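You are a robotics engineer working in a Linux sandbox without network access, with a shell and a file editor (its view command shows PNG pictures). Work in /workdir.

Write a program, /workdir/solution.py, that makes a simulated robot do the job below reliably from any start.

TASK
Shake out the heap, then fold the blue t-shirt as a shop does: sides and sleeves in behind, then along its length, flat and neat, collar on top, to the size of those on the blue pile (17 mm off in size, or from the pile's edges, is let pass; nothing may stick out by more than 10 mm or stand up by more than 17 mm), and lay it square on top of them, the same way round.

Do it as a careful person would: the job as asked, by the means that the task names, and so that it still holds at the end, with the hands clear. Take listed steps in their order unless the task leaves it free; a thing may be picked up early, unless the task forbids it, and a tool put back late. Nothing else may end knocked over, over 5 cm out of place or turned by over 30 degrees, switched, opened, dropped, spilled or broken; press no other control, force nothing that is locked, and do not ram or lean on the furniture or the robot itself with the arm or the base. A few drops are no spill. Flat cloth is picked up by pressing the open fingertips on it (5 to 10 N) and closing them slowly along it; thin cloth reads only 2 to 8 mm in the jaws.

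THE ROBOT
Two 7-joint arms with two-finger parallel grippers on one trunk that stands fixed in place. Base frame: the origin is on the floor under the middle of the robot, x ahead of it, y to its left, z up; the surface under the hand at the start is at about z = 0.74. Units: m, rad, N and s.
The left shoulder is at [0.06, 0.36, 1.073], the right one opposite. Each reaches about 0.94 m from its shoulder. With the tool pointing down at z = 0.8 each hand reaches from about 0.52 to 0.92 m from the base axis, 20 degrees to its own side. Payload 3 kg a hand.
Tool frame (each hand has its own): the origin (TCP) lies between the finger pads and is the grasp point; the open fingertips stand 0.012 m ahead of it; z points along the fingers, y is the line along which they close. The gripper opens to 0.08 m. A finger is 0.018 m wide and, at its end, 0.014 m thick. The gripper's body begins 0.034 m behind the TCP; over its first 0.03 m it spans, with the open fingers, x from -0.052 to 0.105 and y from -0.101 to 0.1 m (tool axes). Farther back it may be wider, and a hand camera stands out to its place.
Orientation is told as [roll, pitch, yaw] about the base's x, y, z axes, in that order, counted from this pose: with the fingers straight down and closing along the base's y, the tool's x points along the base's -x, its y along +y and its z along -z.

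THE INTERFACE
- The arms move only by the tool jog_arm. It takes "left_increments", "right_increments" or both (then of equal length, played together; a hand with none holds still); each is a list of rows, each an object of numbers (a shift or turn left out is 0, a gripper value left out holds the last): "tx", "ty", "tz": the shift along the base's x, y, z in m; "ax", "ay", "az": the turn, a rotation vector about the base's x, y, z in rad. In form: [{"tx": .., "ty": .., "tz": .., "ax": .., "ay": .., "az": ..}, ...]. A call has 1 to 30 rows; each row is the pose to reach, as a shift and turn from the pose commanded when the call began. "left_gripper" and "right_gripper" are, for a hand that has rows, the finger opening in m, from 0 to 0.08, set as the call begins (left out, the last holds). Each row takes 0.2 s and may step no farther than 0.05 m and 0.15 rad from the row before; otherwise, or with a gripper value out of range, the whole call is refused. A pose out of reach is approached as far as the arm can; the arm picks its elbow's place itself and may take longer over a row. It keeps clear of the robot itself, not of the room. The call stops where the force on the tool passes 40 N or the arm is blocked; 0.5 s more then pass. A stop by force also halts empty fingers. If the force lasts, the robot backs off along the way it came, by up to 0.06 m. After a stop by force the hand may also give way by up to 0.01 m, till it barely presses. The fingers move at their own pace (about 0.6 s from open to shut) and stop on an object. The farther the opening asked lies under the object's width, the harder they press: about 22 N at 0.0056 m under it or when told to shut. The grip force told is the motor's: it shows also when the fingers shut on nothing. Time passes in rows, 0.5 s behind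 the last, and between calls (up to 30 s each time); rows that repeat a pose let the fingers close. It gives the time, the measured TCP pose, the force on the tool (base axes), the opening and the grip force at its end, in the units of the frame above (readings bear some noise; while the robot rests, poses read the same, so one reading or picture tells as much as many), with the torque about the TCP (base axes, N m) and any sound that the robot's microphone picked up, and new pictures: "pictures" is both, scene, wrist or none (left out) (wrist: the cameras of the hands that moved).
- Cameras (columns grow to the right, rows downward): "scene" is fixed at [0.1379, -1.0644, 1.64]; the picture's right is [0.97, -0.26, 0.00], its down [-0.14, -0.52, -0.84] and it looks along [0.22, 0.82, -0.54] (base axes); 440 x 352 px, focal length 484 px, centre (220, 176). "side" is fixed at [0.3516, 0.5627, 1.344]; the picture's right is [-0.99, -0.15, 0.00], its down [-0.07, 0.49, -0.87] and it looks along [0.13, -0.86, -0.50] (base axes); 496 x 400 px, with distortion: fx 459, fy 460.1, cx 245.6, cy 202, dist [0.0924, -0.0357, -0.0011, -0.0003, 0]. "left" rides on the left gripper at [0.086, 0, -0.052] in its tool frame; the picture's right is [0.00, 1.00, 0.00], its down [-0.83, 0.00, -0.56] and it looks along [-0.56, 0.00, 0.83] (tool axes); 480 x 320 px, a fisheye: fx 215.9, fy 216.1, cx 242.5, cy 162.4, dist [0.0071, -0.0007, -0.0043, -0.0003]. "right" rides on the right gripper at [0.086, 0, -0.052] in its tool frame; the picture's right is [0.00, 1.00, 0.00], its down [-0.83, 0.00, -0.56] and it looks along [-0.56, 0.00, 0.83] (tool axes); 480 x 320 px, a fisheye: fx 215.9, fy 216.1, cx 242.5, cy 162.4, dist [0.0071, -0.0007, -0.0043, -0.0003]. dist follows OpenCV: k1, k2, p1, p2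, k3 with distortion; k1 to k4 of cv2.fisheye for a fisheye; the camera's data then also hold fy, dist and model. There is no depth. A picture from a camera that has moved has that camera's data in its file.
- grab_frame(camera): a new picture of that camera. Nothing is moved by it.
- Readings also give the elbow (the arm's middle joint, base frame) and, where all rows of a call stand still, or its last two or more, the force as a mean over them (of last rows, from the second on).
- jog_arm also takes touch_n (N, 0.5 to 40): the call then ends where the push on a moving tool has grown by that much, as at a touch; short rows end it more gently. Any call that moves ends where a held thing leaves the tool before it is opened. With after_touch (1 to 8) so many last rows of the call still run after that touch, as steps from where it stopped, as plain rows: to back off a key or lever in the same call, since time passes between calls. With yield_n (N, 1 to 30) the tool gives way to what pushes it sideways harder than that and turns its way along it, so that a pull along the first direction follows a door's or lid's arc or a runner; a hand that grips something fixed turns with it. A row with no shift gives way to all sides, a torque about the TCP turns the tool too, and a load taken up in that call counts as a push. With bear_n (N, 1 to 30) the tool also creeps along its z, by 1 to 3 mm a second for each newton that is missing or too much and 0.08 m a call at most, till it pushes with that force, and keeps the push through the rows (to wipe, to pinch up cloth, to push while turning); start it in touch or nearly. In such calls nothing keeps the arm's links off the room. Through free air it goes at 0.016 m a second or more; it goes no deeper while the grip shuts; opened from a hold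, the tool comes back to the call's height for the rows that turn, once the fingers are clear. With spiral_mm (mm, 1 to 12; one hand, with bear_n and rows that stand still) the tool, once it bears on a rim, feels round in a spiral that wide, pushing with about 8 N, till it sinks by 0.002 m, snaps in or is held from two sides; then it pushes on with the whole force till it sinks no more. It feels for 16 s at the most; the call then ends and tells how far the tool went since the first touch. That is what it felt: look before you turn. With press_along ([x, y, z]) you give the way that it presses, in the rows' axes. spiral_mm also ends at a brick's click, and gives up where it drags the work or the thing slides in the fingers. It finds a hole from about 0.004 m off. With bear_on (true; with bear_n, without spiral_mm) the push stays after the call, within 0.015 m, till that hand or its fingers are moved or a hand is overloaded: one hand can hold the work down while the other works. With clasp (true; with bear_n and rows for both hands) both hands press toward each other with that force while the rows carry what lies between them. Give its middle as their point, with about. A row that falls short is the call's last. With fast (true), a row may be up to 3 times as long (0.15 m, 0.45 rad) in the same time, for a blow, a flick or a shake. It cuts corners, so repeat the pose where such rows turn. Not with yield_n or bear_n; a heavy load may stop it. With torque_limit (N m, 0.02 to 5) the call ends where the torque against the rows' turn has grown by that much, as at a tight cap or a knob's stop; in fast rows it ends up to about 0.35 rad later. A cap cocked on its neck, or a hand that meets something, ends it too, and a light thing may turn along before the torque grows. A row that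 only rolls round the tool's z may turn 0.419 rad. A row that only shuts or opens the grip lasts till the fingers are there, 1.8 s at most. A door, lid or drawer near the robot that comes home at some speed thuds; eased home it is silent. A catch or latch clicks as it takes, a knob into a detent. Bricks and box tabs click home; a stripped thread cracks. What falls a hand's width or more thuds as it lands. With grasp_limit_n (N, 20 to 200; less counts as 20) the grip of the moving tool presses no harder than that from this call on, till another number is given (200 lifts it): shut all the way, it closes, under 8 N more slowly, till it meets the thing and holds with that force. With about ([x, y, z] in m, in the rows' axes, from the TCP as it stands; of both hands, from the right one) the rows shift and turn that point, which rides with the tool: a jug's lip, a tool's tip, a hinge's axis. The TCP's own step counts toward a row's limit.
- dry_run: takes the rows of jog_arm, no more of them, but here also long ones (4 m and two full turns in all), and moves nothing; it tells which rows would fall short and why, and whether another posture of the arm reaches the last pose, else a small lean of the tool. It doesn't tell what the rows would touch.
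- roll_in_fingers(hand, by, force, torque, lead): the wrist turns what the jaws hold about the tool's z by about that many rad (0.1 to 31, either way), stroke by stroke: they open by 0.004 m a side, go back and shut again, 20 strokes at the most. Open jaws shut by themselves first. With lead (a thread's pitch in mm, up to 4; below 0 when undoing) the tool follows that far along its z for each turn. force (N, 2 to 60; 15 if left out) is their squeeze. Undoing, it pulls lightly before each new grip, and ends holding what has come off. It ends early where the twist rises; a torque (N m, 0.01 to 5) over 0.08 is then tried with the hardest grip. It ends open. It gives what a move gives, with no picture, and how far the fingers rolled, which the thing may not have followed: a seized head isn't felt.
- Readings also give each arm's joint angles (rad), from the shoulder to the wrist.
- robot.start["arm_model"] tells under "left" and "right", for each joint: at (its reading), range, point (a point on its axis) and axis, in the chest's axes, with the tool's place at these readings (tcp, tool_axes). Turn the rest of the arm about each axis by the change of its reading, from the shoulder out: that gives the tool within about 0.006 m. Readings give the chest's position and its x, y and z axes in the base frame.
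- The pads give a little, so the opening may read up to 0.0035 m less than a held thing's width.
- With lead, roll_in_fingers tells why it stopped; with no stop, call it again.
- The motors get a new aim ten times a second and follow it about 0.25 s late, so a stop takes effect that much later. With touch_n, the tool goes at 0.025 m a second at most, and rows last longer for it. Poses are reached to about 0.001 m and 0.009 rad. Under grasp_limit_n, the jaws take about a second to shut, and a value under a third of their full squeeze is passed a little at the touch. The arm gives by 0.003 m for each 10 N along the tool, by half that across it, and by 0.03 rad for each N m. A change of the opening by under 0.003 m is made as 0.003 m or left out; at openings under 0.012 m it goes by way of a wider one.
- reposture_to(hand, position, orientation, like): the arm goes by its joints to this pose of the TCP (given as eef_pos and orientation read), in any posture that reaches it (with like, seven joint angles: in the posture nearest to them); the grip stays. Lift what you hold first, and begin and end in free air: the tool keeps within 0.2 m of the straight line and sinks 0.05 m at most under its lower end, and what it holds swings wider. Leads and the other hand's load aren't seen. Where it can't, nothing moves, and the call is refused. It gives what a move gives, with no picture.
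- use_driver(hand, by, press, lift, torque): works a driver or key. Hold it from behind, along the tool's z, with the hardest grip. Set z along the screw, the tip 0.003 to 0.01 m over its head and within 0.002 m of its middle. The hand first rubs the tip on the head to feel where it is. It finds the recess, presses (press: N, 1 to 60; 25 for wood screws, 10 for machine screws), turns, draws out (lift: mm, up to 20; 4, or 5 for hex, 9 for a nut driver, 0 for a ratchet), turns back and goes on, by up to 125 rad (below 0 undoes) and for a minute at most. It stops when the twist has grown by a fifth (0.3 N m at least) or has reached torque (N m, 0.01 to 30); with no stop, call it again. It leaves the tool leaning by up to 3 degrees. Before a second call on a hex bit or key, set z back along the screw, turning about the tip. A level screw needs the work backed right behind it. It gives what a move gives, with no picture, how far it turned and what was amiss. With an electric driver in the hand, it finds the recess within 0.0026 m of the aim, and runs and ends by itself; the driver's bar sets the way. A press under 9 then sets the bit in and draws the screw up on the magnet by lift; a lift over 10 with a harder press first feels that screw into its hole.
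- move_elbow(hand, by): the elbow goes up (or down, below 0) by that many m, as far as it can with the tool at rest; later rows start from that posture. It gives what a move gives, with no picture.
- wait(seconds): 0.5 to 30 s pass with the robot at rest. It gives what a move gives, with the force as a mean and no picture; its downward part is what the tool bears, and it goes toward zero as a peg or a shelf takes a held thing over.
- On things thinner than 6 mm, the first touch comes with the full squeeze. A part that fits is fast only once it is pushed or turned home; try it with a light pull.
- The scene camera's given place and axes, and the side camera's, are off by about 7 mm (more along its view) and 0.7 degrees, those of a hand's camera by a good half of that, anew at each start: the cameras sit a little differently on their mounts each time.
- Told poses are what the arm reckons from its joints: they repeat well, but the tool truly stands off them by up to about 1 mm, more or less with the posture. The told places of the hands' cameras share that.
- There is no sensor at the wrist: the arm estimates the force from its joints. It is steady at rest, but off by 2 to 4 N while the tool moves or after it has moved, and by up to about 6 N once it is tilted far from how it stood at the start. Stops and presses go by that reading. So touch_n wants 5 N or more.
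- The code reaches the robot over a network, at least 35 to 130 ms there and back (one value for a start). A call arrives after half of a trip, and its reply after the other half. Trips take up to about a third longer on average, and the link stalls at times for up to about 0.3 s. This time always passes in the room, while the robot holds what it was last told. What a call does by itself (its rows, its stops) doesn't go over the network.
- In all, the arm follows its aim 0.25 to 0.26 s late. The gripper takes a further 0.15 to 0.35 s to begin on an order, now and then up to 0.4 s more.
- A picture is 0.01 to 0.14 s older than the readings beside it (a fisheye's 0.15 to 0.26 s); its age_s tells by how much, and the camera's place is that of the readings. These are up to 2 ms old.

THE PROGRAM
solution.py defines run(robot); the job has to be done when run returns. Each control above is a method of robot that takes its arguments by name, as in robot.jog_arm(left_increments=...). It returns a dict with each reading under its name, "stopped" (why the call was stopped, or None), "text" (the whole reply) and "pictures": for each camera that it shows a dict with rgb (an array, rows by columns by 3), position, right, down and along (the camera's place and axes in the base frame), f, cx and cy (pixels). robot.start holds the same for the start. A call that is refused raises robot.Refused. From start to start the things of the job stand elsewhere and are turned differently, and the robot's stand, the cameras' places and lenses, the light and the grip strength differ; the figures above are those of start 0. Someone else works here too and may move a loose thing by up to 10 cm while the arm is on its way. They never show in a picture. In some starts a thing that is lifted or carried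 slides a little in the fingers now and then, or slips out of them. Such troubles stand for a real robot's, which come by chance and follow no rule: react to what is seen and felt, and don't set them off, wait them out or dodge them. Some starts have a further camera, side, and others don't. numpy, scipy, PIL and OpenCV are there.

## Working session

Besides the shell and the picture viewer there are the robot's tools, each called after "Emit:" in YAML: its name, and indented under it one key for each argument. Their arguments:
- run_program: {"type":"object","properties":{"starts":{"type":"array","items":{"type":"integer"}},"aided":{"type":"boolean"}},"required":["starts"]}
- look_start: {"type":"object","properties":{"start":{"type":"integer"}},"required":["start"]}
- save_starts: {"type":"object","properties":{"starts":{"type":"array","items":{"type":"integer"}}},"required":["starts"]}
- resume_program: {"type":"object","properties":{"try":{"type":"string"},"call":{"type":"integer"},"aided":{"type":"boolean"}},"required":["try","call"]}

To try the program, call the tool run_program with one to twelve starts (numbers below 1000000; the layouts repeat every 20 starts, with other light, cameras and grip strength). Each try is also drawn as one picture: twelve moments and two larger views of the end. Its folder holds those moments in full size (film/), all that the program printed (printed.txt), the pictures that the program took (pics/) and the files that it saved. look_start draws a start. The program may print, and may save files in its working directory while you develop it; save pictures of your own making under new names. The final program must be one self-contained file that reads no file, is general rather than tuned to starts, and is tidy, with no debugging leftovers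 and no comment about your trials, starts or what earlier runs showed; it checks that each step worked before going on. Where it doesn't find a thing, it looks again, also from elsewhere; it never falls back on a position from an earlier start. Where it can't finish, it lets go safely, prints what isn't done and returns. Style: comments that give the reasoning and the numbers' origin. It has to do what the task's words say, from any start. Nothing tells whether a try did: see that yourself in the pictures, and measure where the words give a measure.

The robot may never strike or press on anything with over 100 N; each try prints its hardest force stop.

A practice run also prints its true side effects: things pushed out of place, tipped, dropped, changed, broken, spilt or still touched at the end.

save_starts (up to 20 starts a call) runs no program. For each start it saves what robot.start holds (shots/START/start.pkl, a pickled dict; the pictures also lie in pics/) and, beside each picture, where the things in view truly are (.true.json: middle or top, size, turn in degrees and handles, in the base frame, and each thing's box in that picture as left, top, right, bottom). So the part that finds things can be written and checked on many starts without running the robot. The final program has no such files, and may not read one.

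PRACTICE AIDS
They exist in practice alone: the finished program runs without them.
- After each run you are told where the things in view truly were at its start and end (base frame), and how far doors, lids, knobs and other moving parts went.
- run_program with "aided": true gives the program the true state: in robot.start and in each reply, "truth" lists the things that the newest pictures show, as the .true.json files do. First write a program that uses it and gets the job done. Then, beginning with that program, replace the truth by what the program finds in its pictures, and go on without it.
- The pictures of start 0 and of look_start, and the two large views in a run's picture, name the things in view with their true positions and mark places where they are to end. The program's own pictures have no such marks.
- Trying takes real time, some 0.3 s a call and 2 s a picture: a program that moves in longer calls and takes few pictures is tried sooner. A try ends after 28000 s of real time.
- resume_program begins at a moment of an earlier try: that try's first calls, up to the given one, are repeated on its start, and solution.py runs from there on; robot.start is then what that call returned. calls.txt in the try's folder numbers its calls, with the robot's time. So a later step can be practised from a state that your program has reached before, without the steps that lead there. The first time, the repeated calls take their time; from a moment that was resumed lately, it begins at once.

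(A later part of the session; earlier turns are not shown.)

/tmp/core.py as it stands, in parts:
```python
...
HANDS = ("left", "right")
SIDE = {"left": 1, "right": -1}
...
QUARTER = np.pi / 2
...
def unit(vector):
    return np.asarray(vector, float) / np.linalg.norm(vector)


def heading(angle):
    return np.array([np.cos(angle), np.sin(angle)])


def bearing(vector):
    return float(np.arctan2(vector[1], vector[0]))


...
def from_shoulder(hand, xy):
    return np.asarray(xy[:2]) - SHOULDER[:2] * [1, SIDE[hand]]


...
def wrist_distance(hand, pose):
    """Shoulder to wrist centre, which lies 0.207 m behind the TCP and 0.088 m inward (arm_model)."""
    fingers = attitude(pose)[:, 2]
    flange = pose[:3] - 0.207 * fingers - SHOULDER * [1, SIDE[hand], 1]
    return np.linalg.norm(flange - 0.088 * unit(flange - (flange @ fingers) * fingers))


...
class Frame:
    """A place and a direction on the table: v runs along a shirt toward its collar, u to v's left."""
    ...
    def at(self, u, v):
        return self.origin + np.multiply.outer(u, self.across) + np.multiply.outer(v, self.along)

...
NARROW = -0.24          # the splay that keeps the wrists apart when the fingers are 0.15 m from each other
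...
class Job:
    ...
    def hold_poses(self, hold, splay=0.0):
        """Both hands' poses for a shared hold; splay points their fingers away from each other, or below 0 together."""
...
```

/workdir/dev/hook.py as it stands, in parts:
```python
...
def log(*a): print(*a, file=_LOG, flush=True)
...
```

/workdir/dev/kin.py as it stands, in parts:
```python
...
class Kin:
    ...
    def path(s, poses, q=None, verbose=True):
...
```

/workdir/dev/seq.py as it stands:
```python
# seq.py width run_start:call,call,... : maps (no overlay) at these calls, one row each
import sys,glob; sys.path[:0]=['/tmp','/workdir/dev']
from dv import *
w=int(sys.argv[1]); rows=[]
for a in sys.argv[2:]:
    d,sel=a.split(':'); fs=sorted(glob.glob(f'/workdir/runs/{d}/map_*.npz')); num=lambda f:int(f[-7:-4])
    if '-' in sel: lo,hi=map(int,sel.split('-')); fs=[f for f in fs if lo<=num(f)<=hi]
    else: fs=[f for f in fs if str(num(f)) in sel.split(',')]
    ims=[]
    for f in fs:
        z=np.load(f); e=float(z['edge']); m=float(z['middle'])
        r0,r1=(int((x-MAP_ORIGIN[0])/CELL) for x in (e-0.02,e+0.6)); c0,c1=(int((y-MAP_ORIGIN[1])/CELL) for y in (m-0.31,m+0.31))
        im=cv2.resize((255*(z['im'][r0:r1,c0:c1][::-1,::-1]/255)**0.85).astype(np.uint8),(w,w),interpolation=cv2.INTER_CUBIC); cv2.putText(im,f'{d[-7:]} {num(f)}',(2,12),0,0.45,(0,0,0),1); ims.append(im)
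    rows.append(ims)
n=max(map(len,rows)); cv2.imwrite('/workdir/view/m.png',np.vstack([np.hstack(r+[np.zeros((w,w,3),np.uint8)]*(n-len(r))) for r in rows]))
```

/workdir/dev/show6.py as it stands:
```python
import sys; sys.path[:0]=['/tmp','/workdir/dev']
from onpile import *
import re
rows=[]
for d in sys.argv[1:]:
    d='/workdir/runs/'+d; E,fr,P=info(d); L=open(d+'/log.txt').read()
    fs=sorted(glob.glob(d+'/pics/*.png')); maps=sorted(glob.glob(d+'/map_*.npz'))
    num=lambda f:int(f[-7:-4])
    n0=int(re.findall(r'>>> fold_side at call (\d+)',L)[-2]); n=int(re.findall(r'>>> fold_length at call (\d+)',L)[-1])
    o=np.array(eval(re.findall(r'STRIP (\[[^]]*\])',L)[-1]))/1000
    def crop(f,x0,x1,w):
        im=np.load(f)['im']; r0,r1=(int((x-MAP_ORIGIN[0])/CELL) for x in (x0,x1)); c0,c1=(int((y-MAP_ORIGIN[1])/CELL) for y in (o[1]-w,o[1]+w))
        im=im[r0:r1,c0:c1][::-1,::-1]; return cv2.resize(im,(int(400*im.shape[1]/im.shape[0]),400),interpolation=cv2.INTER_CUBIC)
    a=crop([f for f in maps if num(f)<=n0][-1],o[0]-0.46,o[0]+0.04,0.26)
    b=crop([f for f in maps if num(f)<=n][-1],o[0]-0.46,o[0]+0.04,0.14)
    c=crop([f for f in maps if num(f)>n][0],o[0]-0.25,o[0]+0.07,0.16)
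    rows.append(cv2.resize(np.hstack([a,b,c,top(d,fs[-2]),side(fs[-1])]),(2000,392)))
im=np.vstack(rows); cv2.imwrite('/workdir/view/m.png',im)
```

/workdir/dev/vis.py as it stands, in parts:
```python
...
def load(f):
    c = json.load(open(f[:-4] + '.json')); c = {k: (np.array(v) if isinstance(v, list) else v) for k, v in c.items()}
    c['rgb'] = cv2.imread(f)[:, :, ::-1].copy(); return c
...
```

```bash
cd /workdir && ls shots | head -30 | tr '\n' ' '; cat > /tmp/t2.py <<'E'
import sys,glob,json; sys.path[:0]=['/tmp','/workdir/dev']
import core
from core import *
def lean_needed(hand,pose,far):
    pose=pose.copy(); out=unit(from_shoulder(hand,pose)); best=9
    for i in range(110):
        d=wrist_distance(hand,pose); best=min(best,d)
        if d<=far: return round(float(np.linalg.norm(pose[4:])),2)
        pose[4:]+=0.015*out
    return 'X%.3f'%best
class J(Job):
    def __init__(s): s.twist={h:-SIDE[h]*QUARTER for h in HANDS}
j=J()
for s in range(20):
    T=json.load(open(glob.glob(f'shots/{s}/pics/*scene.true.json')[0] if glob.glob(f'shots/{s}/pics/*scene.true.json') else glob.glob(f'shots/{s}/**/*scene*.true.json',recursive=True)[0]))
    T=T['things'] if isinstance(T,dict) else T
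    p=max((o for o in T if o['name']=='folded blue t-shirt'),key=lambda o:o['centre'][2])
    F=Frame(p['centre'][:2],heading(np.radians(p['yaw']+90)))
    r=[]
    for far in (0.685,0.705):
      for v,z in ((0.135,1.06),(0.135,1.02),(0.115,1.01)):
        r.append(lean_needed('left',j.hold_poses(np.r_[F.at(0,v),z,bearing(F.along),0.15],NARROW)['left'],far))
    print(s,p['centre'],p['yaw']+90,r)
E
python3 /tmp/t2.py
```

```text
0 1 10 11 12 13 14 15 16 17 18 19 2 3 4 5 6 7 8 9 0 [0.438, -0.314, 0.771] 15.0 [0.24, 0.24, 0.24, 0.24, 0.24, 0.24]
1 [0.46, -0.351, 0.771] 0.0 [0.44, 0.4, 0.33, 0.34, 0.3, 0.24]
2 [0.445, -0.357, 0.771] 12.0 [0.25, 0.24, 0.24, 0.24, 0.24, 0.24]
3 [0.572, -0.302, 0.771] -12.0 [0.99, 0.96, 0.75, 0.77, 0.74, 0.61]
4 [0.457, -0.334, 0.771] 32.0 [0.24, 0.24, 0.24, 0.24, 0.24, 0.24]
5 [0.421, -0.369, 0.771] 10.0 [0.25, 0.24, 0.24, 0.24, 0.24, 0.24]
6 [0.424, -0.343, 0.771] -19.0 [0.56, 0.52, 0.42, 0.45, 0.41, 0.34]
7 [0.486, -0.447, 0.771] -6.0 ['X0.713', 'X0.715', 'X0.702', 'X0.713', 'X0.715', 0.99]
8 [0.499, -0.373, 0.771] -1.0 [0.69, 0.66, 0.56, 0.56, 0.53, 0.45]
9 [0.491, -0.343, 0.771] -3.0 [0.56, 0.53, 0.43, 0.44, 0.42, 0.34]
10 [0.559, -0.343, 0.771] -15.0 ['X0.705', 'X0.706', 'X0.690', 1.15, 'X0.706', 0.81]
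11 [0.458, -0.377, 0.771] 7.0 [0.43, 0.39, 0.33, 0.33, 0.29, 0.24]
12 [0.442, -0.326, 0.771] 7.0 [0.24, 0.24, 0.24, 0.24, 0.24, 0.24]
13 [0.494, -0.414, 0.771] -6.0 ['X0.692', 'X0.694', 0.95, 0.89, 0.86, 0.72]
14 [0.397, -0.323, 0.771] 2.0 [0.24, 0.24, 0.24, 0.24, 0.24, 0.24]
15 [0.416, -0.359, 0.771] -9.0 [0.46, 0.41, 0.35, 0.36, 0.32, 0.26]
16 [0.449, -0.333, 0.771] 18.0 [0.24, 0.24, 0.24, 0.24, 0.24, 0.24]
17 [0.431, -0.338, 0.771] 6.0 [0.24, 0.24, 0.24, 0.24, 0.24, 0.24]
18 [0.418, -0.337, 0.771] 12.0 [0.24, 0.24, 0.24, 0.24, 0.24, 0.24]
19 [0.458, -0.409, 0.771] -14.0 ['X0.687', 'X0.688', 0.85, 0.83, 0.8, 0.67]
```

```bash
cd /workdir && for s in 40 42 43 44; do grep -h 'TRUTH {"name": "blue' runs/034_start$s/log.txt | tail -1; done; ls runs/034_start40 | head -30; cat dev/x3.py; python3 dev/show6.py 034_start40 034_start42 034_start43
```

```text
   TRUTH {"name": "blue t-shirt", "centre": [0.42, -0.318, 0.794], "corners": [[0.303, -0.266, 0.794], [0.344, -0.416, 0.787], [0.538, -0.375, 0.801], [0.496, -0.208, 0.798]], "top_z": 0.814, "own_corners": [[0.501, -0.298, 0.789], [0.487, -0.333, 0.793], [0.454, -0.269, 0.795], [0.448, -0.348, 0.786]], "lies_open": 0.26, "neck": [0.521, -0.271, 0.783]}
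   TRUTH {"name": "blue t-shirt", "centre": [0.434, -0.359, 0.793], "corners": [[0.322, -0.295, 0.789], [0.357, -0.463, 0.791], [0.547, -0.432, 0.81], [0.512, -0.246, 0.8]], "top_z": 0.811, "own_corners": [[0.524, -0.324, 0.79], [0.534, -0.371, 0.787], [0.485, -0.309, 0.799], [0.431, -0.343, 0.786]], "lies_open": 0.27, "neck": [0.539, -0.33, 0.785]}
   TRUTH {"name": "blue t-shirt", "centre": [0.564, -0.299, 0.793], "corners": [[0.454, -0.363, 0.786], [0.636, -0.411, 0.783], [0.672, -0.216, 0.791], [0.491, -0.195, 0.795]], "top_z": 0.812, "own_corners": [[0.657, -0.279, 0.795], [0.64, -0.35, 0.791], [0.613, -0.261, 0.805], [0.602, -0.293, 0.787]], "lies_open": 0.27, "neck": [0.673, -0.324, 0.784]}
   TRUTH {"name": "blue t-shirt", "centre": [0.437, -0.341, 0.792], "corners": [[0.317, -0.334, 0.788], [0.395, -0.46, 0.796], [0.577, -0.354, 0.784], [0.458, -0.205, 0.78]], "top_z": 0.815, "own_corners": [[0.432, -0.216, 0.742], [0.476, -0.374, 0.789], [0.468, -0.315, 0.79], [0.434, -0.27, 0.786]], "lies_open": 0.3, "neck": [0.532, -0.269, 0.783]}
calls.txt
film
film.png
log.txt
map_028.npz
map_068.npz
map_085.npz
map_113.npz
map_129.npz
map_144.npz
map_151.npz
map_163.npz
map_180.npz
map_191.npz
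map_201.npz
map_218.npz
map_235.npz
pics
printed.txt
solution.py

def views(job, tag):
    p = job.pile; log('VIEWS', tag, _N[0])
    job.picture('right')
    job.go({'right': pose_at((0.45, -0.5), 1.1)})
    job.go({'left': camera_over(p.origin + [0.0, 0.33], 0.93, -QUARTER, 1.25)}); job.picture('left')
    job.go({'left': job.parked('left')})

PATIENCE = 0
def run(robot):
    job = Job(robot)
    try:
        job.do(); views(job, 'laid')
    except OutOfTime: log('!!! out of time')
    except (Setback, GiveUp) as e: log('!!! gave up', e)
/034_start40 top 0.814 corners u,v [[81, -118], [-74, -117], [-85, 81], [87, 83]] neck [20. 91.] centre [  1. -18.] 0.794
/034_start42 top 0.811 corners u,v [[86, -107], [-85, -108], [-95, 84], [95, 89]] neck [ 7. 98.] centre [  0. -11.] 0.793
/034_start43 top 0.812 corners u,v [[-81, -104], [-94, 83], [104, 82], [91, -100]] neck [ -1. 103.] centre [ 2. -9.] 0.793
```

View /workdir/view/m.png

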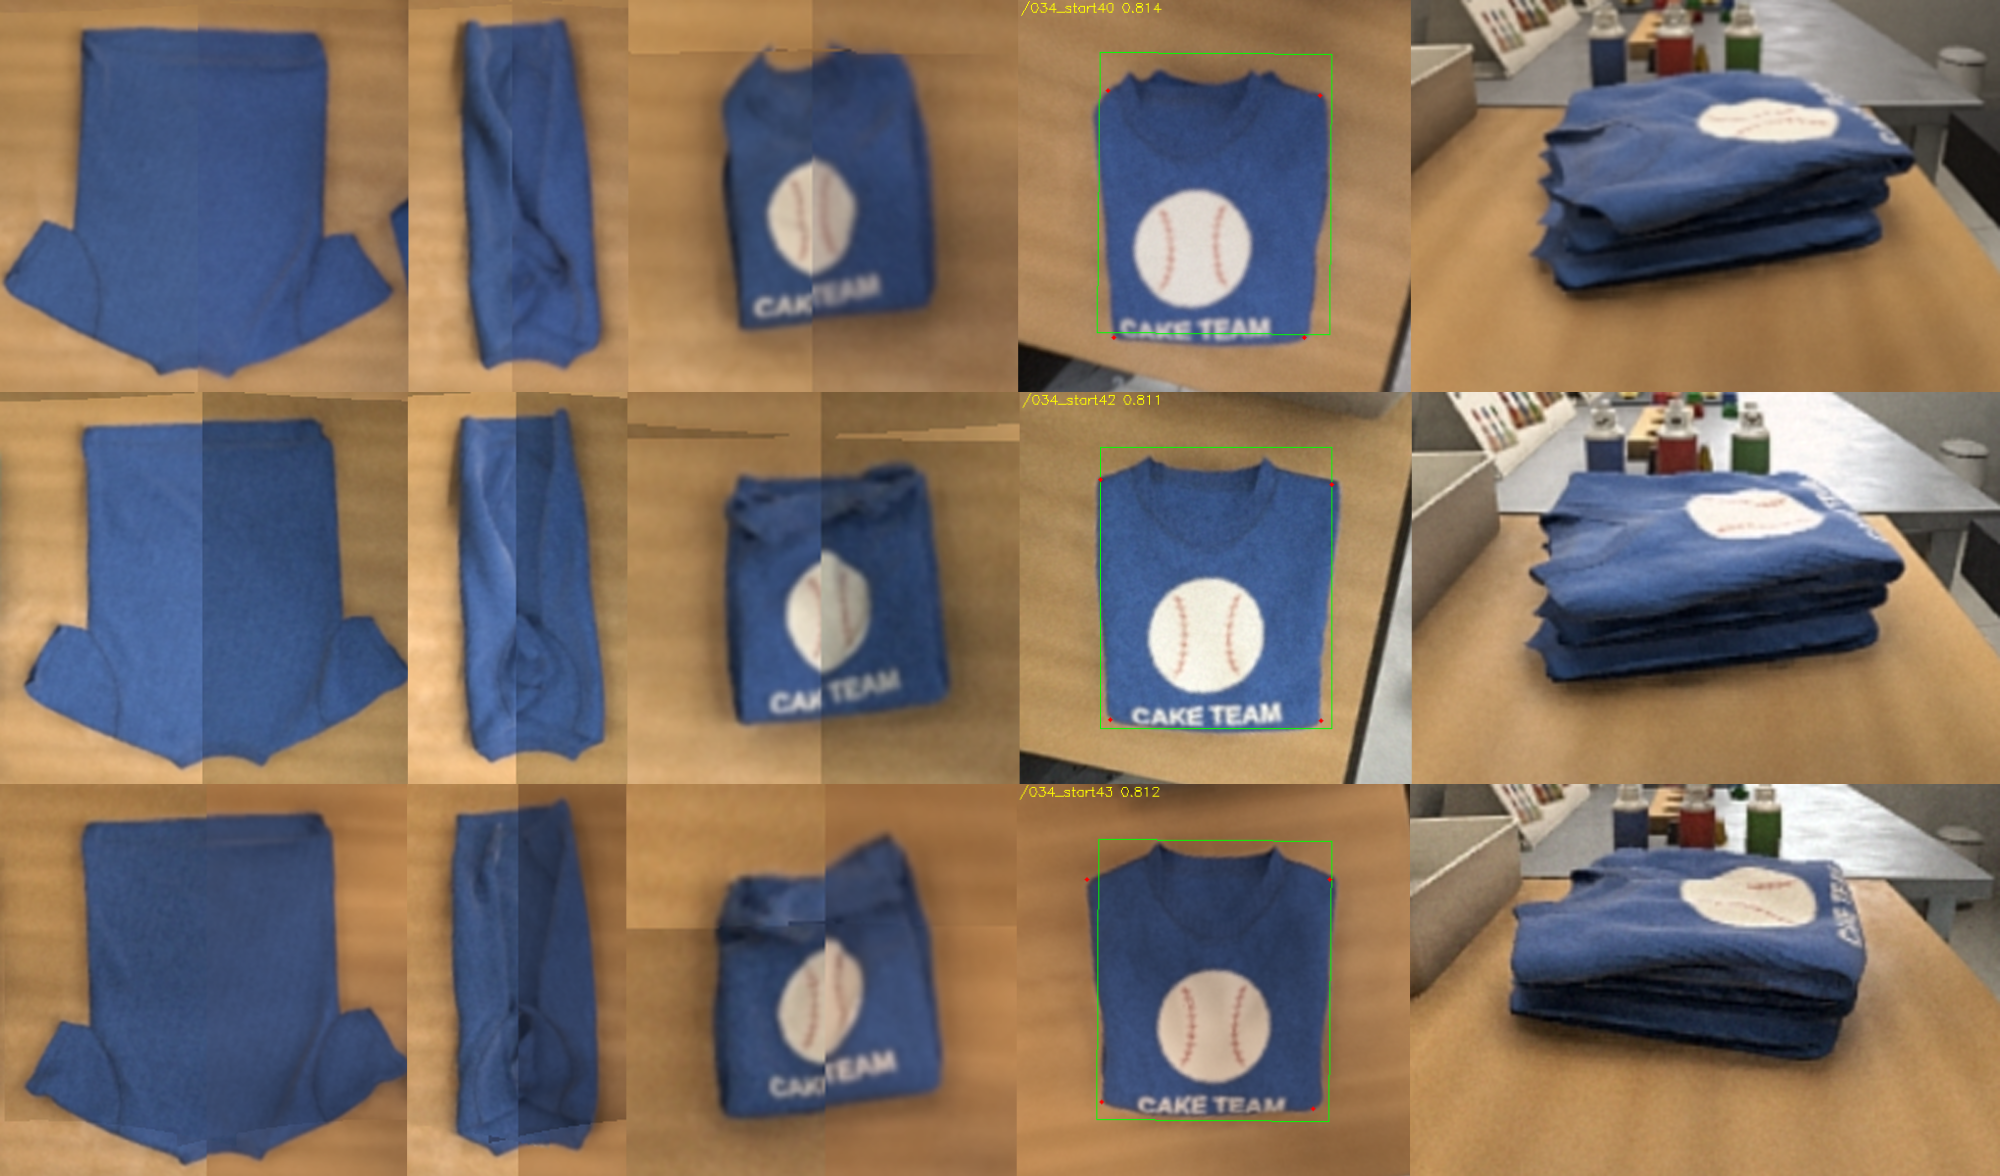

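```bash
cd /workdir && python3 dev/seq.py 330 034_start53:339-402 034_start44:106-160; grep -E 'OVER|FLANK|FRAME' runs/034_start53/log.txt | tail -19;  grep -E 'OVER|FLANK|FRAME' runs/034_start44/log.txt
```

```text
    OVER tip [151, 9] home [151, 9] line 98 end [72, 62] yaw off 0
    FRAME 350 [795, -59] -1.7 [1]
    FLANK 1 [115, 124, 133, 144, 149, 152, 153, 156, 201, 225, 244, 243, 198, 144]
    FLANK -1 [157, 156, 155, 156, 158, 159, 160, 161, 204, 225, 242, 249, 213, 146]
    OVER tip [246, 324] home [245, 325] line 100 end [-44, 337] yaw off 0
    FRAME 366 [795, -60] -1.1 [1]
    FLANK 1 [86, 141, 137, 110, 100, 91, 86, 88, 89, 87, 90, 88, 87, 90]
    FLANK -1 [156, 158, 155, 156, 158, 159, 160, 162, 205, 227, 244, 250, 209, 147]
    OVER tip [-152, 6] home [-152, 6] line 98 end [-39, 30] yaw off 0
    FRAME 377 [799, -47] 1.0 [1, -1]
    FLANK 1 [48, 142, 138, 115, 103, 94, 87, 89, 88, 88, 89, 87, 82, 88]
    FLANK -1 [78, 84, 91, 95, 104, 116, 131, 143, 206, 228, 245, 231, 184, 132]
    FRAME 386 [799, -48] 1.1 [1, -1]
    FLANK 1 [66, 144, 137, 115, 102, 94, 87, 89, 88, 87, 89, 86, 83, 87]
    FLANK -1 [76, 82, 89, 96, 102, 113, 125, 138, 190, 213, 225, 204, 158, 113]
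    OVER tip [-225, 309] home [-245, 325] line 100 end [38, 335] yaw off -30
    FRAME 402 [798, -47] 1.1 [1, -1]
    FLANK 1 [61, 144, 140, 117, 103, 94, 87, 89, 88, 88, 87, 89, 84, 85]
    FLANK -1 [80, 84, 89, 89, 92, 94, 95, 95, 92, 90, 89, 90, 90, 89]
    FRAME 106 [751, 63] 5.9 
    FLANK 1 [0, 156, 153, 153, 156, 156, 159, 159, 201, 212, 231, 239, 190, 149]
    FLANK -1 [148, 157, 153, 154, 157, 159, 159, 162, 205, 223, 240, 237, 186, 121]
    OVER tip [153, 43] home [153, 43] line 100 end [46, 65] yaw off 0
    FRAME 117 [755, 54] 5.1 [1]
    FLANK 1 [43, 89, 104, 112, 120, 125, 132, 137, 185, 202, 229, 212, 177, 144]
    FLANK -1 [152, 157, 156, 156, 159, 161, 161, 162, 205, 224, 241, 242, 192, 123]
    OVER tip [229, 320] home [239, 325] line 102 end [-32, 334] yaw off -30
    FRAME 133 [749, 56] 7.3 [1]
    FLANK 1 [58, 63, 66, 71, 75, 75, 74, 76, 79, 80, 83, 83, 83, 77]
    FLANK -1 [154, 158, 157, 157, 159, 161, 161, 161, 207, 226, 244, 232, 184, 121]
    OVER tip [-150, 8] home [-150, 8] line 109 end [-64, 30] yaw off 0
    FRAME 144 [751, 62] 7.6 [1, -1]
    FLANK 1 [50, 61, 65, 71, 75, 77, 76, 77, 80, 81, 82, 83, 81, 75]
    FLANK -1 [123, 131, 138, 144, 149, 153, 155, 159, 204, 226, 242, 226, 181, 115]
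    OVER tip [-242, 318] home [-245, 325] line 111 end [22, 334] yaw off 30
    FRAME 160 [742, 56] 4.5 [1, -1]
    FLANK 1 [55, 59, 64, 70, 76, 76, 76, 78, 79, 81, 82, 82, 80, 74]
    FLANK -1 [112, 140, 137, 118, 96, 84, 84, 85, 86, 89, 91, 96, 98, 99]
```

View /workdir/view/m.png

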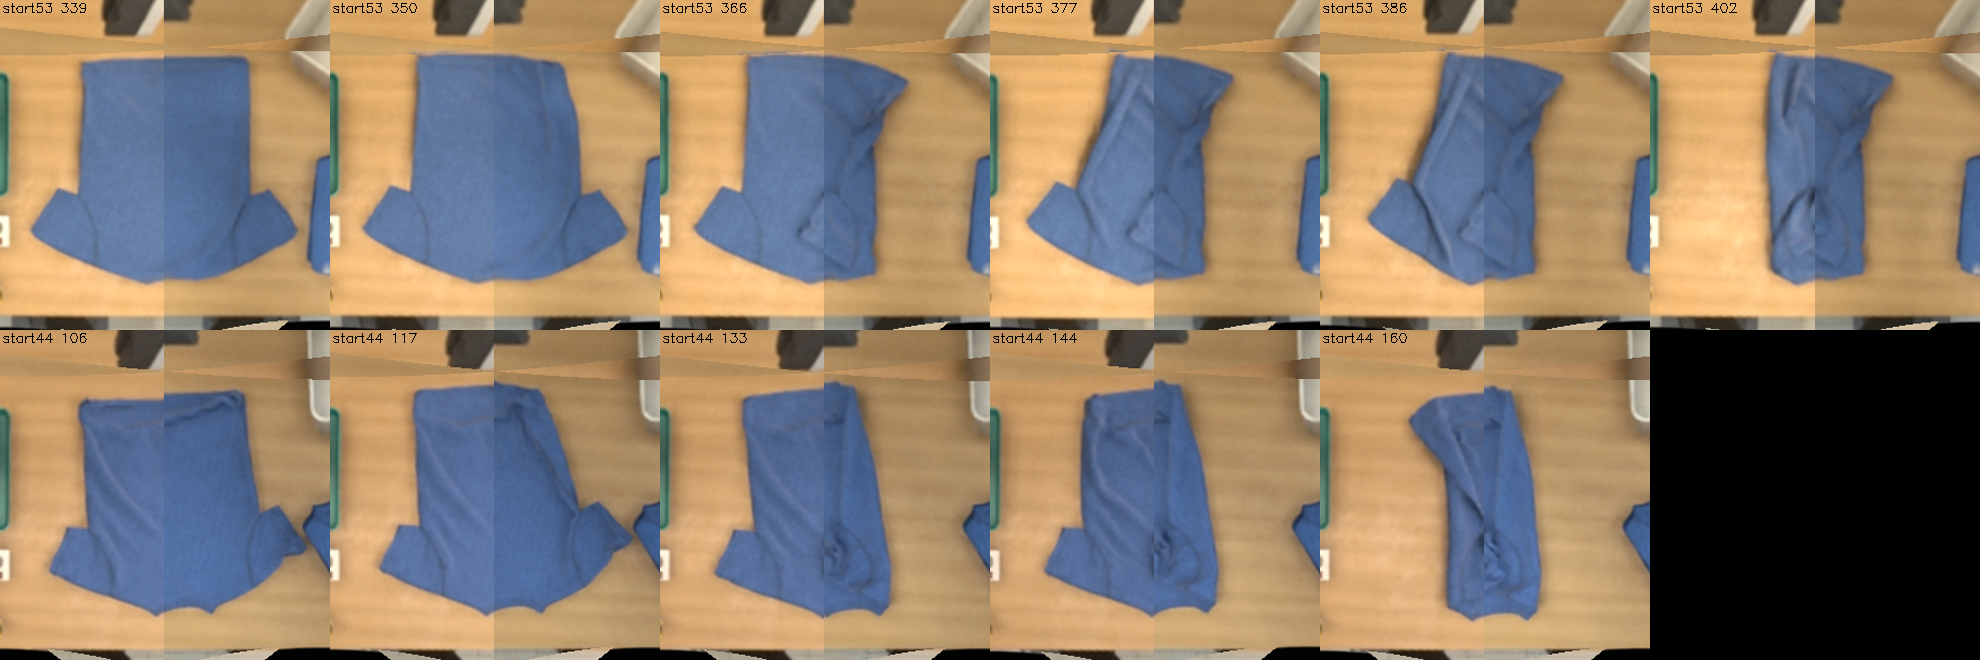

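```bash
cd /workdir && python3 - <<'E'
import glob,re
for d in sorted(glob.glob('runs/0[23]*')):
    try: L=open(d+'/log.txt').read().split('\n')
    except: continue
    for i,l in enumerate(L):
        m=re.match(r'\s+OVER tip (\[.*?\]) home (\[.*?\]) line (\d+) end (\[.*?\]) yaw off (\S+)',l)
        if m and eval(m[2])[1]<100:
            s=1 if eval(m[2])[0]>0 else -1
            fl=[eval(x.split(None,2)[2]) for x in L[i:] if x.startswith('    FLANK %d '%s)]
            if fl: print(d[5:],m[1],m[3],m[4],m[5],fl[0][:5],'-> last',fl[min(2,len(fl)-1)][:8])
E
```

```text
030_start21 [151, 1] 98 [46, 29] 30 [83, 90, 101, 114, 127] -> last [74, 77, 79, 81, 83, 83, 85, 86]
030_start21 [-146, -6] 96 [-40, 19] 0 [84, 89, 95, 107, 121] -> last [71, 73, 72, 76, 80, 82, 81, 83]
030_start24 [142, 9] 97 [47, 35] 0 [90, 101, 112, 125, 132] -> last [75, 80, 81, 79, 77, 75, 70, 75]
030_start24 [-155, 1] 99 [-41, 26] 0 [85, 91, 95, 105, 118] -> last [88, 92, 95, 95, 92, 93, 91, 85]
033_start21 [-151, -4] 95 [-45, 18] 0 [92, 95, 98, 106, 117] -> last [83, 82, 83, 83, 85, 84, 84, 83]
034_start40 [144, -1] 98 [49, 22] 0 [84, 94, 101, 111, 120] -> last [60, 66, 69, 75, 78, 83, 85, 86]
034_start40 [-158, -1] 94 [-27, 22] 0 [84, 88, 93, 99, 110] -> last [73, 74, 74, 77, 77, 76, 74, 75]
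034_start42 [142, 2] 98 [49, 27] 0 [92, 101, 112, 126, 139] -> last [67, 70, 77, 80, 83, 84, 84, 85]
034_start42 [-155, -4] 93 [-28, 19] 0 [77, 84, 92, 97, 104] -> last [73, 77, 76, 78, 79, 81, 82, 83]
034_start43 [141, -4] 98 [47, 22] -180 [86, 94, 101, 109, 120] -> last [75, 77, 78, 79, 81, 82, 84, 83]
034_start43 [-153, 0] 101 [-45, 23] 0 [81, 87, 92, 104, 115] -> last [77, 85, 87, 89, 90, 92, 94, 93]
034_start44 [153, 43] 100 [46, 65] 0 [43, 89, 104, 112, 120] -> last [50, 61, 65, 71, 75, 77, 76, 77]
034_start44 [-150, 8] 109 [-64, 30] 0 [123, 131, 138, 144, 149] -> last [112, 140, 137, 118, 96, 84, 84, 85]
034_start47 [149, 4] 98 [43, 27] 0 [80, 87, 94, 100, 109] -> last [56, 60, 65, 69, 74, 76, 80, 85]
034_start47 [-147, -6] 100 [-46, 19] 0 [80, 86, 97, 105, 117] -> last [82, 84, 85, 88, 89, 88, 87, 85]
034_start50 [157, -5] 98 [33, 19] 0 [90, 96, 100, 103, 109] -> last [52, 56, 60, 66, 68, 70, 74, 77]
034_start50 [-156, -1] 103 [-47, 22] 0 [109, 115, 123, 125, 129] -> last [69, 72, 74, 77, 81, 82, 82, 83]
034_start53 [155, 5] 99 [40, 26] 0 [86, 93, 101, 111, 120] -> last [74, 77, 79, 82, 87, 89, 90, 91]
034_start53 [-146, -3] 93 [-33, 22] 0 [76, 80, 87, 92, 101] -> last [76, 78, 79, 78, 79, 80, 83, 85]
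034_start53 [151, 9] 98 [72, 62] 0 [115, 124, 133, 144, 149] -> last [48, 142, 138, 115, 103, 94, 87, 89]
034_start53 [-152, 6] 98 [-39, 30] 0 [78, 84, 91, 95, 104] -> last [80, 84, 89, 89, 92, 94, 95, 95]
```

```bash
cd /workdir && awk '/^\[295\]/,/^\[309\]/' runs/034_start47/log.txt | grep -vE '^\s+Q|TRUTH' | cut -c1-330; awk '/^\[72\]/,/^\[79\]/' runs/034_start42/log.txt | grep -vE '^\s+Q|TRUTH' | cut -c1-400; grep -h STOP runs/034*/log.txt | grep -v stretch | cut -c1-330
```

```text
[295] go<approach<pinch  t=561.9 real=3076 L[0.398, 0.021, 0.931, -0.743, -0.003, 0.004] w=0.0347 F=[1.4, 1.8, -2.5] R[0.682, -0.242, 0.93, 2.392, 0.348, -0.33] w=0.0347 F=[0.0, 2.1, -0.4] 
[296] bear_down<pinch<pinch_pair  t=563.5 real=3080 L[0.398, 0.02, 0.76, -0.75, -0.0, 0.003] w=0.0347 F=[1.1, 0.5, -0.6] R[0.682, -0.242, 0.761, 2.397, 0.356, -0.319] w=0.0347 F=[2.4, 0.2, 5.0] 
[297] bear_down<pinch<pinch_pair  t=564.9 real=3089 L[0.398, 0.02, 0.754, -0.751, 0.004, -0.003] w=0.0345 F=[-0.6, 2.3, 9.3] R[0.682, -0.242, 0.761, 2.397, 0.36, -0.319] w=0.0347 F=[0.0, 0.4, 8.0] 
[298] pinch<pinch_pair<lay_by_cuffs  t=570.5 real=3123 L[0.398, 0.019, 0.755, -0.747, 0.009, -0.003] w=0.0053 F=[-0.9, -0.2, 6.9] R[0.683, -0.241, 0.76, 2.392, 0.36, -0.32] w=0.0071 F=[0.2, 2.6, 7.7] 
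[299] carry<hang<lay_by_cuffs  t=575.3 real=3158 L[0.375, 0.104, 1.335, -1.574, -0.003, 0.009] w=0.0037 F=[0.5, 0.8, -2.0] R[0.376, -0.284, 1.336, 1.574, -0.005, 0.004] w=0.0044 F=[1.4, -1.6, 0.7] 
[300] shake<hang<lay_by_cuffs  t=577.4 real=3174 L[0.376, 0.104, 1.336, -1.574, -0.002, 0.007] w=0.0037 F=[1.0, 2.0, 0.1] R[0.375, -0.284, 1.337, 1.571, -0.007, 0.002] w=0.0044 F=[-0.2, 0.1, 0.1] 
[301] carry<stretch<lay_by_cuffs  t=579.3 real=3191 L[0.375, 0.137, 1.336, -1.581, -0.002, -0.005] w=0.0037 F=[1.1, -0.8, -1.8] R[0.375, -0.317, 1.336, 1.559, 0.001, -0.0] w=0.0044 F=[0.6, 1.1, -1.3] 
    -> span 0.454
[302] carry<lay<lay_by_cuffs  t=581.7 real=3211 L[0.371, 0.137, 1.08, -1.58, 0.001, 0.299] w=0.0037 F=[-0.1, 0.7, -0.5] R[0.371, -0.318, 1.08, 1.563, 0.003, -0.302] w=0.0044 F=[1.9, 1.2, 0.2] 
[303] carry<lay<lay_by_cuffs  t=585.6 real=3247 L[0.674, 0.138, 0.805, -1.575, -0.006, 0.307] w=0.0037 F=[1.4, -1.6, -2.1] R[0.671, -0.316, 0.805, 1.555, -0.007, -0.302] w=0.0044 F=[-2.2, 1.4, 2.7] STOP stopped in row 15 (right hand): the force on the tool passed its limit at 40 N (the readings are from after the stop); the comm
      TEXT ['stopped in row 15 (right hand): the force on the tool passed its limit at 40 N (the readings are from after the stop); the commanded pose is now the measured one']
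!!! lay_by_cuffs at call 303: a move was stopped: stopped in row 15 (right hand): the force on the tool passed its limit at 40 N (the readings are from after the stop); the commanded pose is now the measured one
>>> let_go at call 303 t=585.6
[304] let_go<spread_out<do  t=589.7 real=3279 L[0.478, 0.137, 1.14, -1.575, -0.006, 0.305] w=0.0037 F=[-0.3, -0.1, 0.1] R[0.476, -0.317, 1.14, 1.558, -0.008, -0.302] w=0.0044 F=[0.1, 3.9, 1.2] 
[305] let_go<spread_out<do  t=592.7 real=3299 L[0.477, 0.136, 0.841, -1.577, -0.005, 0.305] w=0.0037 F=[1.6, -0.6, -0.7] R[0.475, -0.317, 0.84, 1.556, -0.009, -0.298] w=0.0044 F=[0.6, 1.0, 1.4] 
[306] let_go<spread_out<do  t=594.0 real=3309 L[0.477, 0.136, 0.841, -1.577, -0.005, 0.305] w=0.0398 F=[1.5, 0.3, -0.4] R[0.475, -0.317, 0.84, 1.556, -0.009, -0.298] w=0.0405 F=[0.7, 0.0, 1.7] 
[307] rise<let_go<spread_out  t=595.2 real=3312 L[0.478, 0.136, 0.93, -1.577, -0.003, 0.305] w=0.0398 F=[-0.5, 0.2, -0.9] R[0.475, -0.318, 0.929, 1.558, -0.008, -0.302] w=0.0405 F=[0.3, 0.4, 0.9] 
[308] go<look<spread_out  t=597.3 real=3313 L[0.562, 0.21, 1.144, -0.001, -0.316, -0.006] w=0.0798 F=[-0.5, 1.4, -0.5] R[0.561, -0.39, 1.145, 0.002, -0.309, 0.002] w=0.08 F=[-0.3, -1.3, 0.8] 
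[309] straighten_elbow<look<spread_out reposture_to t=601.1 real=3316 R[0.561, -0.39, 1.145, -0.003, -0.305, 0.005] w=0.08 F=[0.3, -2.2, 0.3] 
[72] carry<hang<lay_by_cuffs  t=128.8 real=804 L[0.376, 0.212, 1.336, -1.566, -0.004, 0.005] w=0.0033 F=[-1.1, -2.1, 1.0] R[0.377, -0.112, 1.337, 1.574, -0.004, -0.002] w=0.0057 F=[0.5, -0.2, -2.0] 
[73] shake<hang<lay_by_cuffs  t=130.9 real=821 L[0.376, 0.212, 1.336, -1.566, -0.004, 0.005] w=0.0033 F=[-1.6, -0.2, 0.5] R[0.377, -0.112, 1.338, 1.567, -0.009, -0.001] w=0.0057 F=[0.9, 1.0, -0.9] 
[74] carry<stretch<lay_by_cuffs  t=133.2 real=838 L[0.376, 0.258, 1.336, -1.566, -0.004, 0.003] w=0.0033 F=[-0.5, -1.4, 0.7] R[0.378, -0.157, 1.338, 1.569, 0.002, -0.002] w=0.0 F=[-0.3, 0.6, 0.3] STOP stopped in row 5 (right hand): the held thing left the tool; the commanded pose is now the measured one
      TEXT ['stopped in row 5 (right hand): the held thing left the tool; the commanded pose is now the measured one']
!!! stretch at call 74: a move was stopped: stopped in row 5 (right hand): the held thing left the tool; the commanded pose is now the measured one
!!! lay_by_cuffs at call 74: a move was stopped: stopped in row 5 (right hand): the held thing left the tool; the commanded pose is now the measured one
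>>> let_go at call 74 t=133.2
[75] go<let_go<spread_out  t=135.2 real=850 R[0.449, -0.42, 1.08, -0.004, 0.0, 0.002] w=0.0801 F=[1.2, 1.1, -1.1] 
[76] let_go<spread_out<do  t=138.2 real=865 L[0.478, 0.051, 1.336, -1.566, -0.004, 0.005] w=0.0033 F=[-0.7, 0.1, -0.9] 
[77] let_go<spread_out<do  t=142.2 real=893 L[0.478, 0.05, 0.84, -1.566, -0.004, 0.005] w=0.0033 F=[-1.4, -0.2, 1.8] 
[78] let_go<spread_out<do  t=143.4 real=902 L[0.478, 0.05, 0.84, -1.566, -0.004, 0.005] w=0.0402 F=[-1.5, -0.3, 1.6] R[0.45, -0.42, 1.08, -0.002, 0.002, -0.0] w=0.0399 F=[-0.8, 0.1, -0.3] 
[79] rise<let_go<spread_out  t=144.5 real=909 L[0.478, 0.05, 0.931, -1.566, -0.002, 0.003] w=0.0402 F=[-0.4, -1.6, 0.2] 
[117] pinch<pinch_pair<lay_by_cuffs  t=220.9 real=1301 L[0.434, 0.223, 0.756, -1.251, -0.034, 0.152] w=0.0048 F=[0.4, -0.2, 0.2] R[0.572, -0.2, 0.753, 1.878, -0.0, 0.001] w=0.0037 F=[-0.1, 0.2, 0.8] STOP stopped in row 1 (right hand): the force on the tool passed its limit at 40 N (the readings are from after the stop); the comm
[303] carry<lay<lay_by_cuffs  t=585.6 real=3247 L[0.674, 0.138, 0.805, -1.575, -0.006, 0.307] w=0.0037 F=[1.4, -1.6, -2.1] R[0.671, -0.316, 0.805, 1.555, -0.007, -0.302] w=0.0044 F=[-2.2, 1.4, 2.7] STOP stopped in row 15 (right hand): the force on the tool passed its limit at 40 N (the readings are from after the stop); the comm
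[315] pinch<pinch_tip<shake_out  t=609.4 real=3334 L[0.452, 0.085, 0.753, -1.435, 0.0, -0.001] w=0.0039 F=[0.0, 0.5, -0.6] STOP stopped in row 1 (left hand): the force on the tool passed its limit at 40 N (the readings are from after the stop); the commanded pose is now the measured one
[195] pinch<pinch_tip<shake_out  t=385.3 real=2424 R[0.681, -0.246, 0.755, 1.845, 0.13, -0.455] w=0.0226 F=[-0.2, -0.8, 2.5] STOP stopped in row 1 (right hand): the force on the tool passed its limit at 40 N (the readings are from after the stop); the commanded pose is now the measured one
[218] pinch<pinch_far_end<shake_out  t=433.1 real=2773 R[0.465, -0.156, 0.752, 1.607, -0.003, -0.002] w=0.0042 F=[0.7, 0.5, 0.0] STOP stopped in row 1 (right hand): the force on the tool passed its limit at 40 N (the readings are from after the stop); the commanded pose is now the measured one
```

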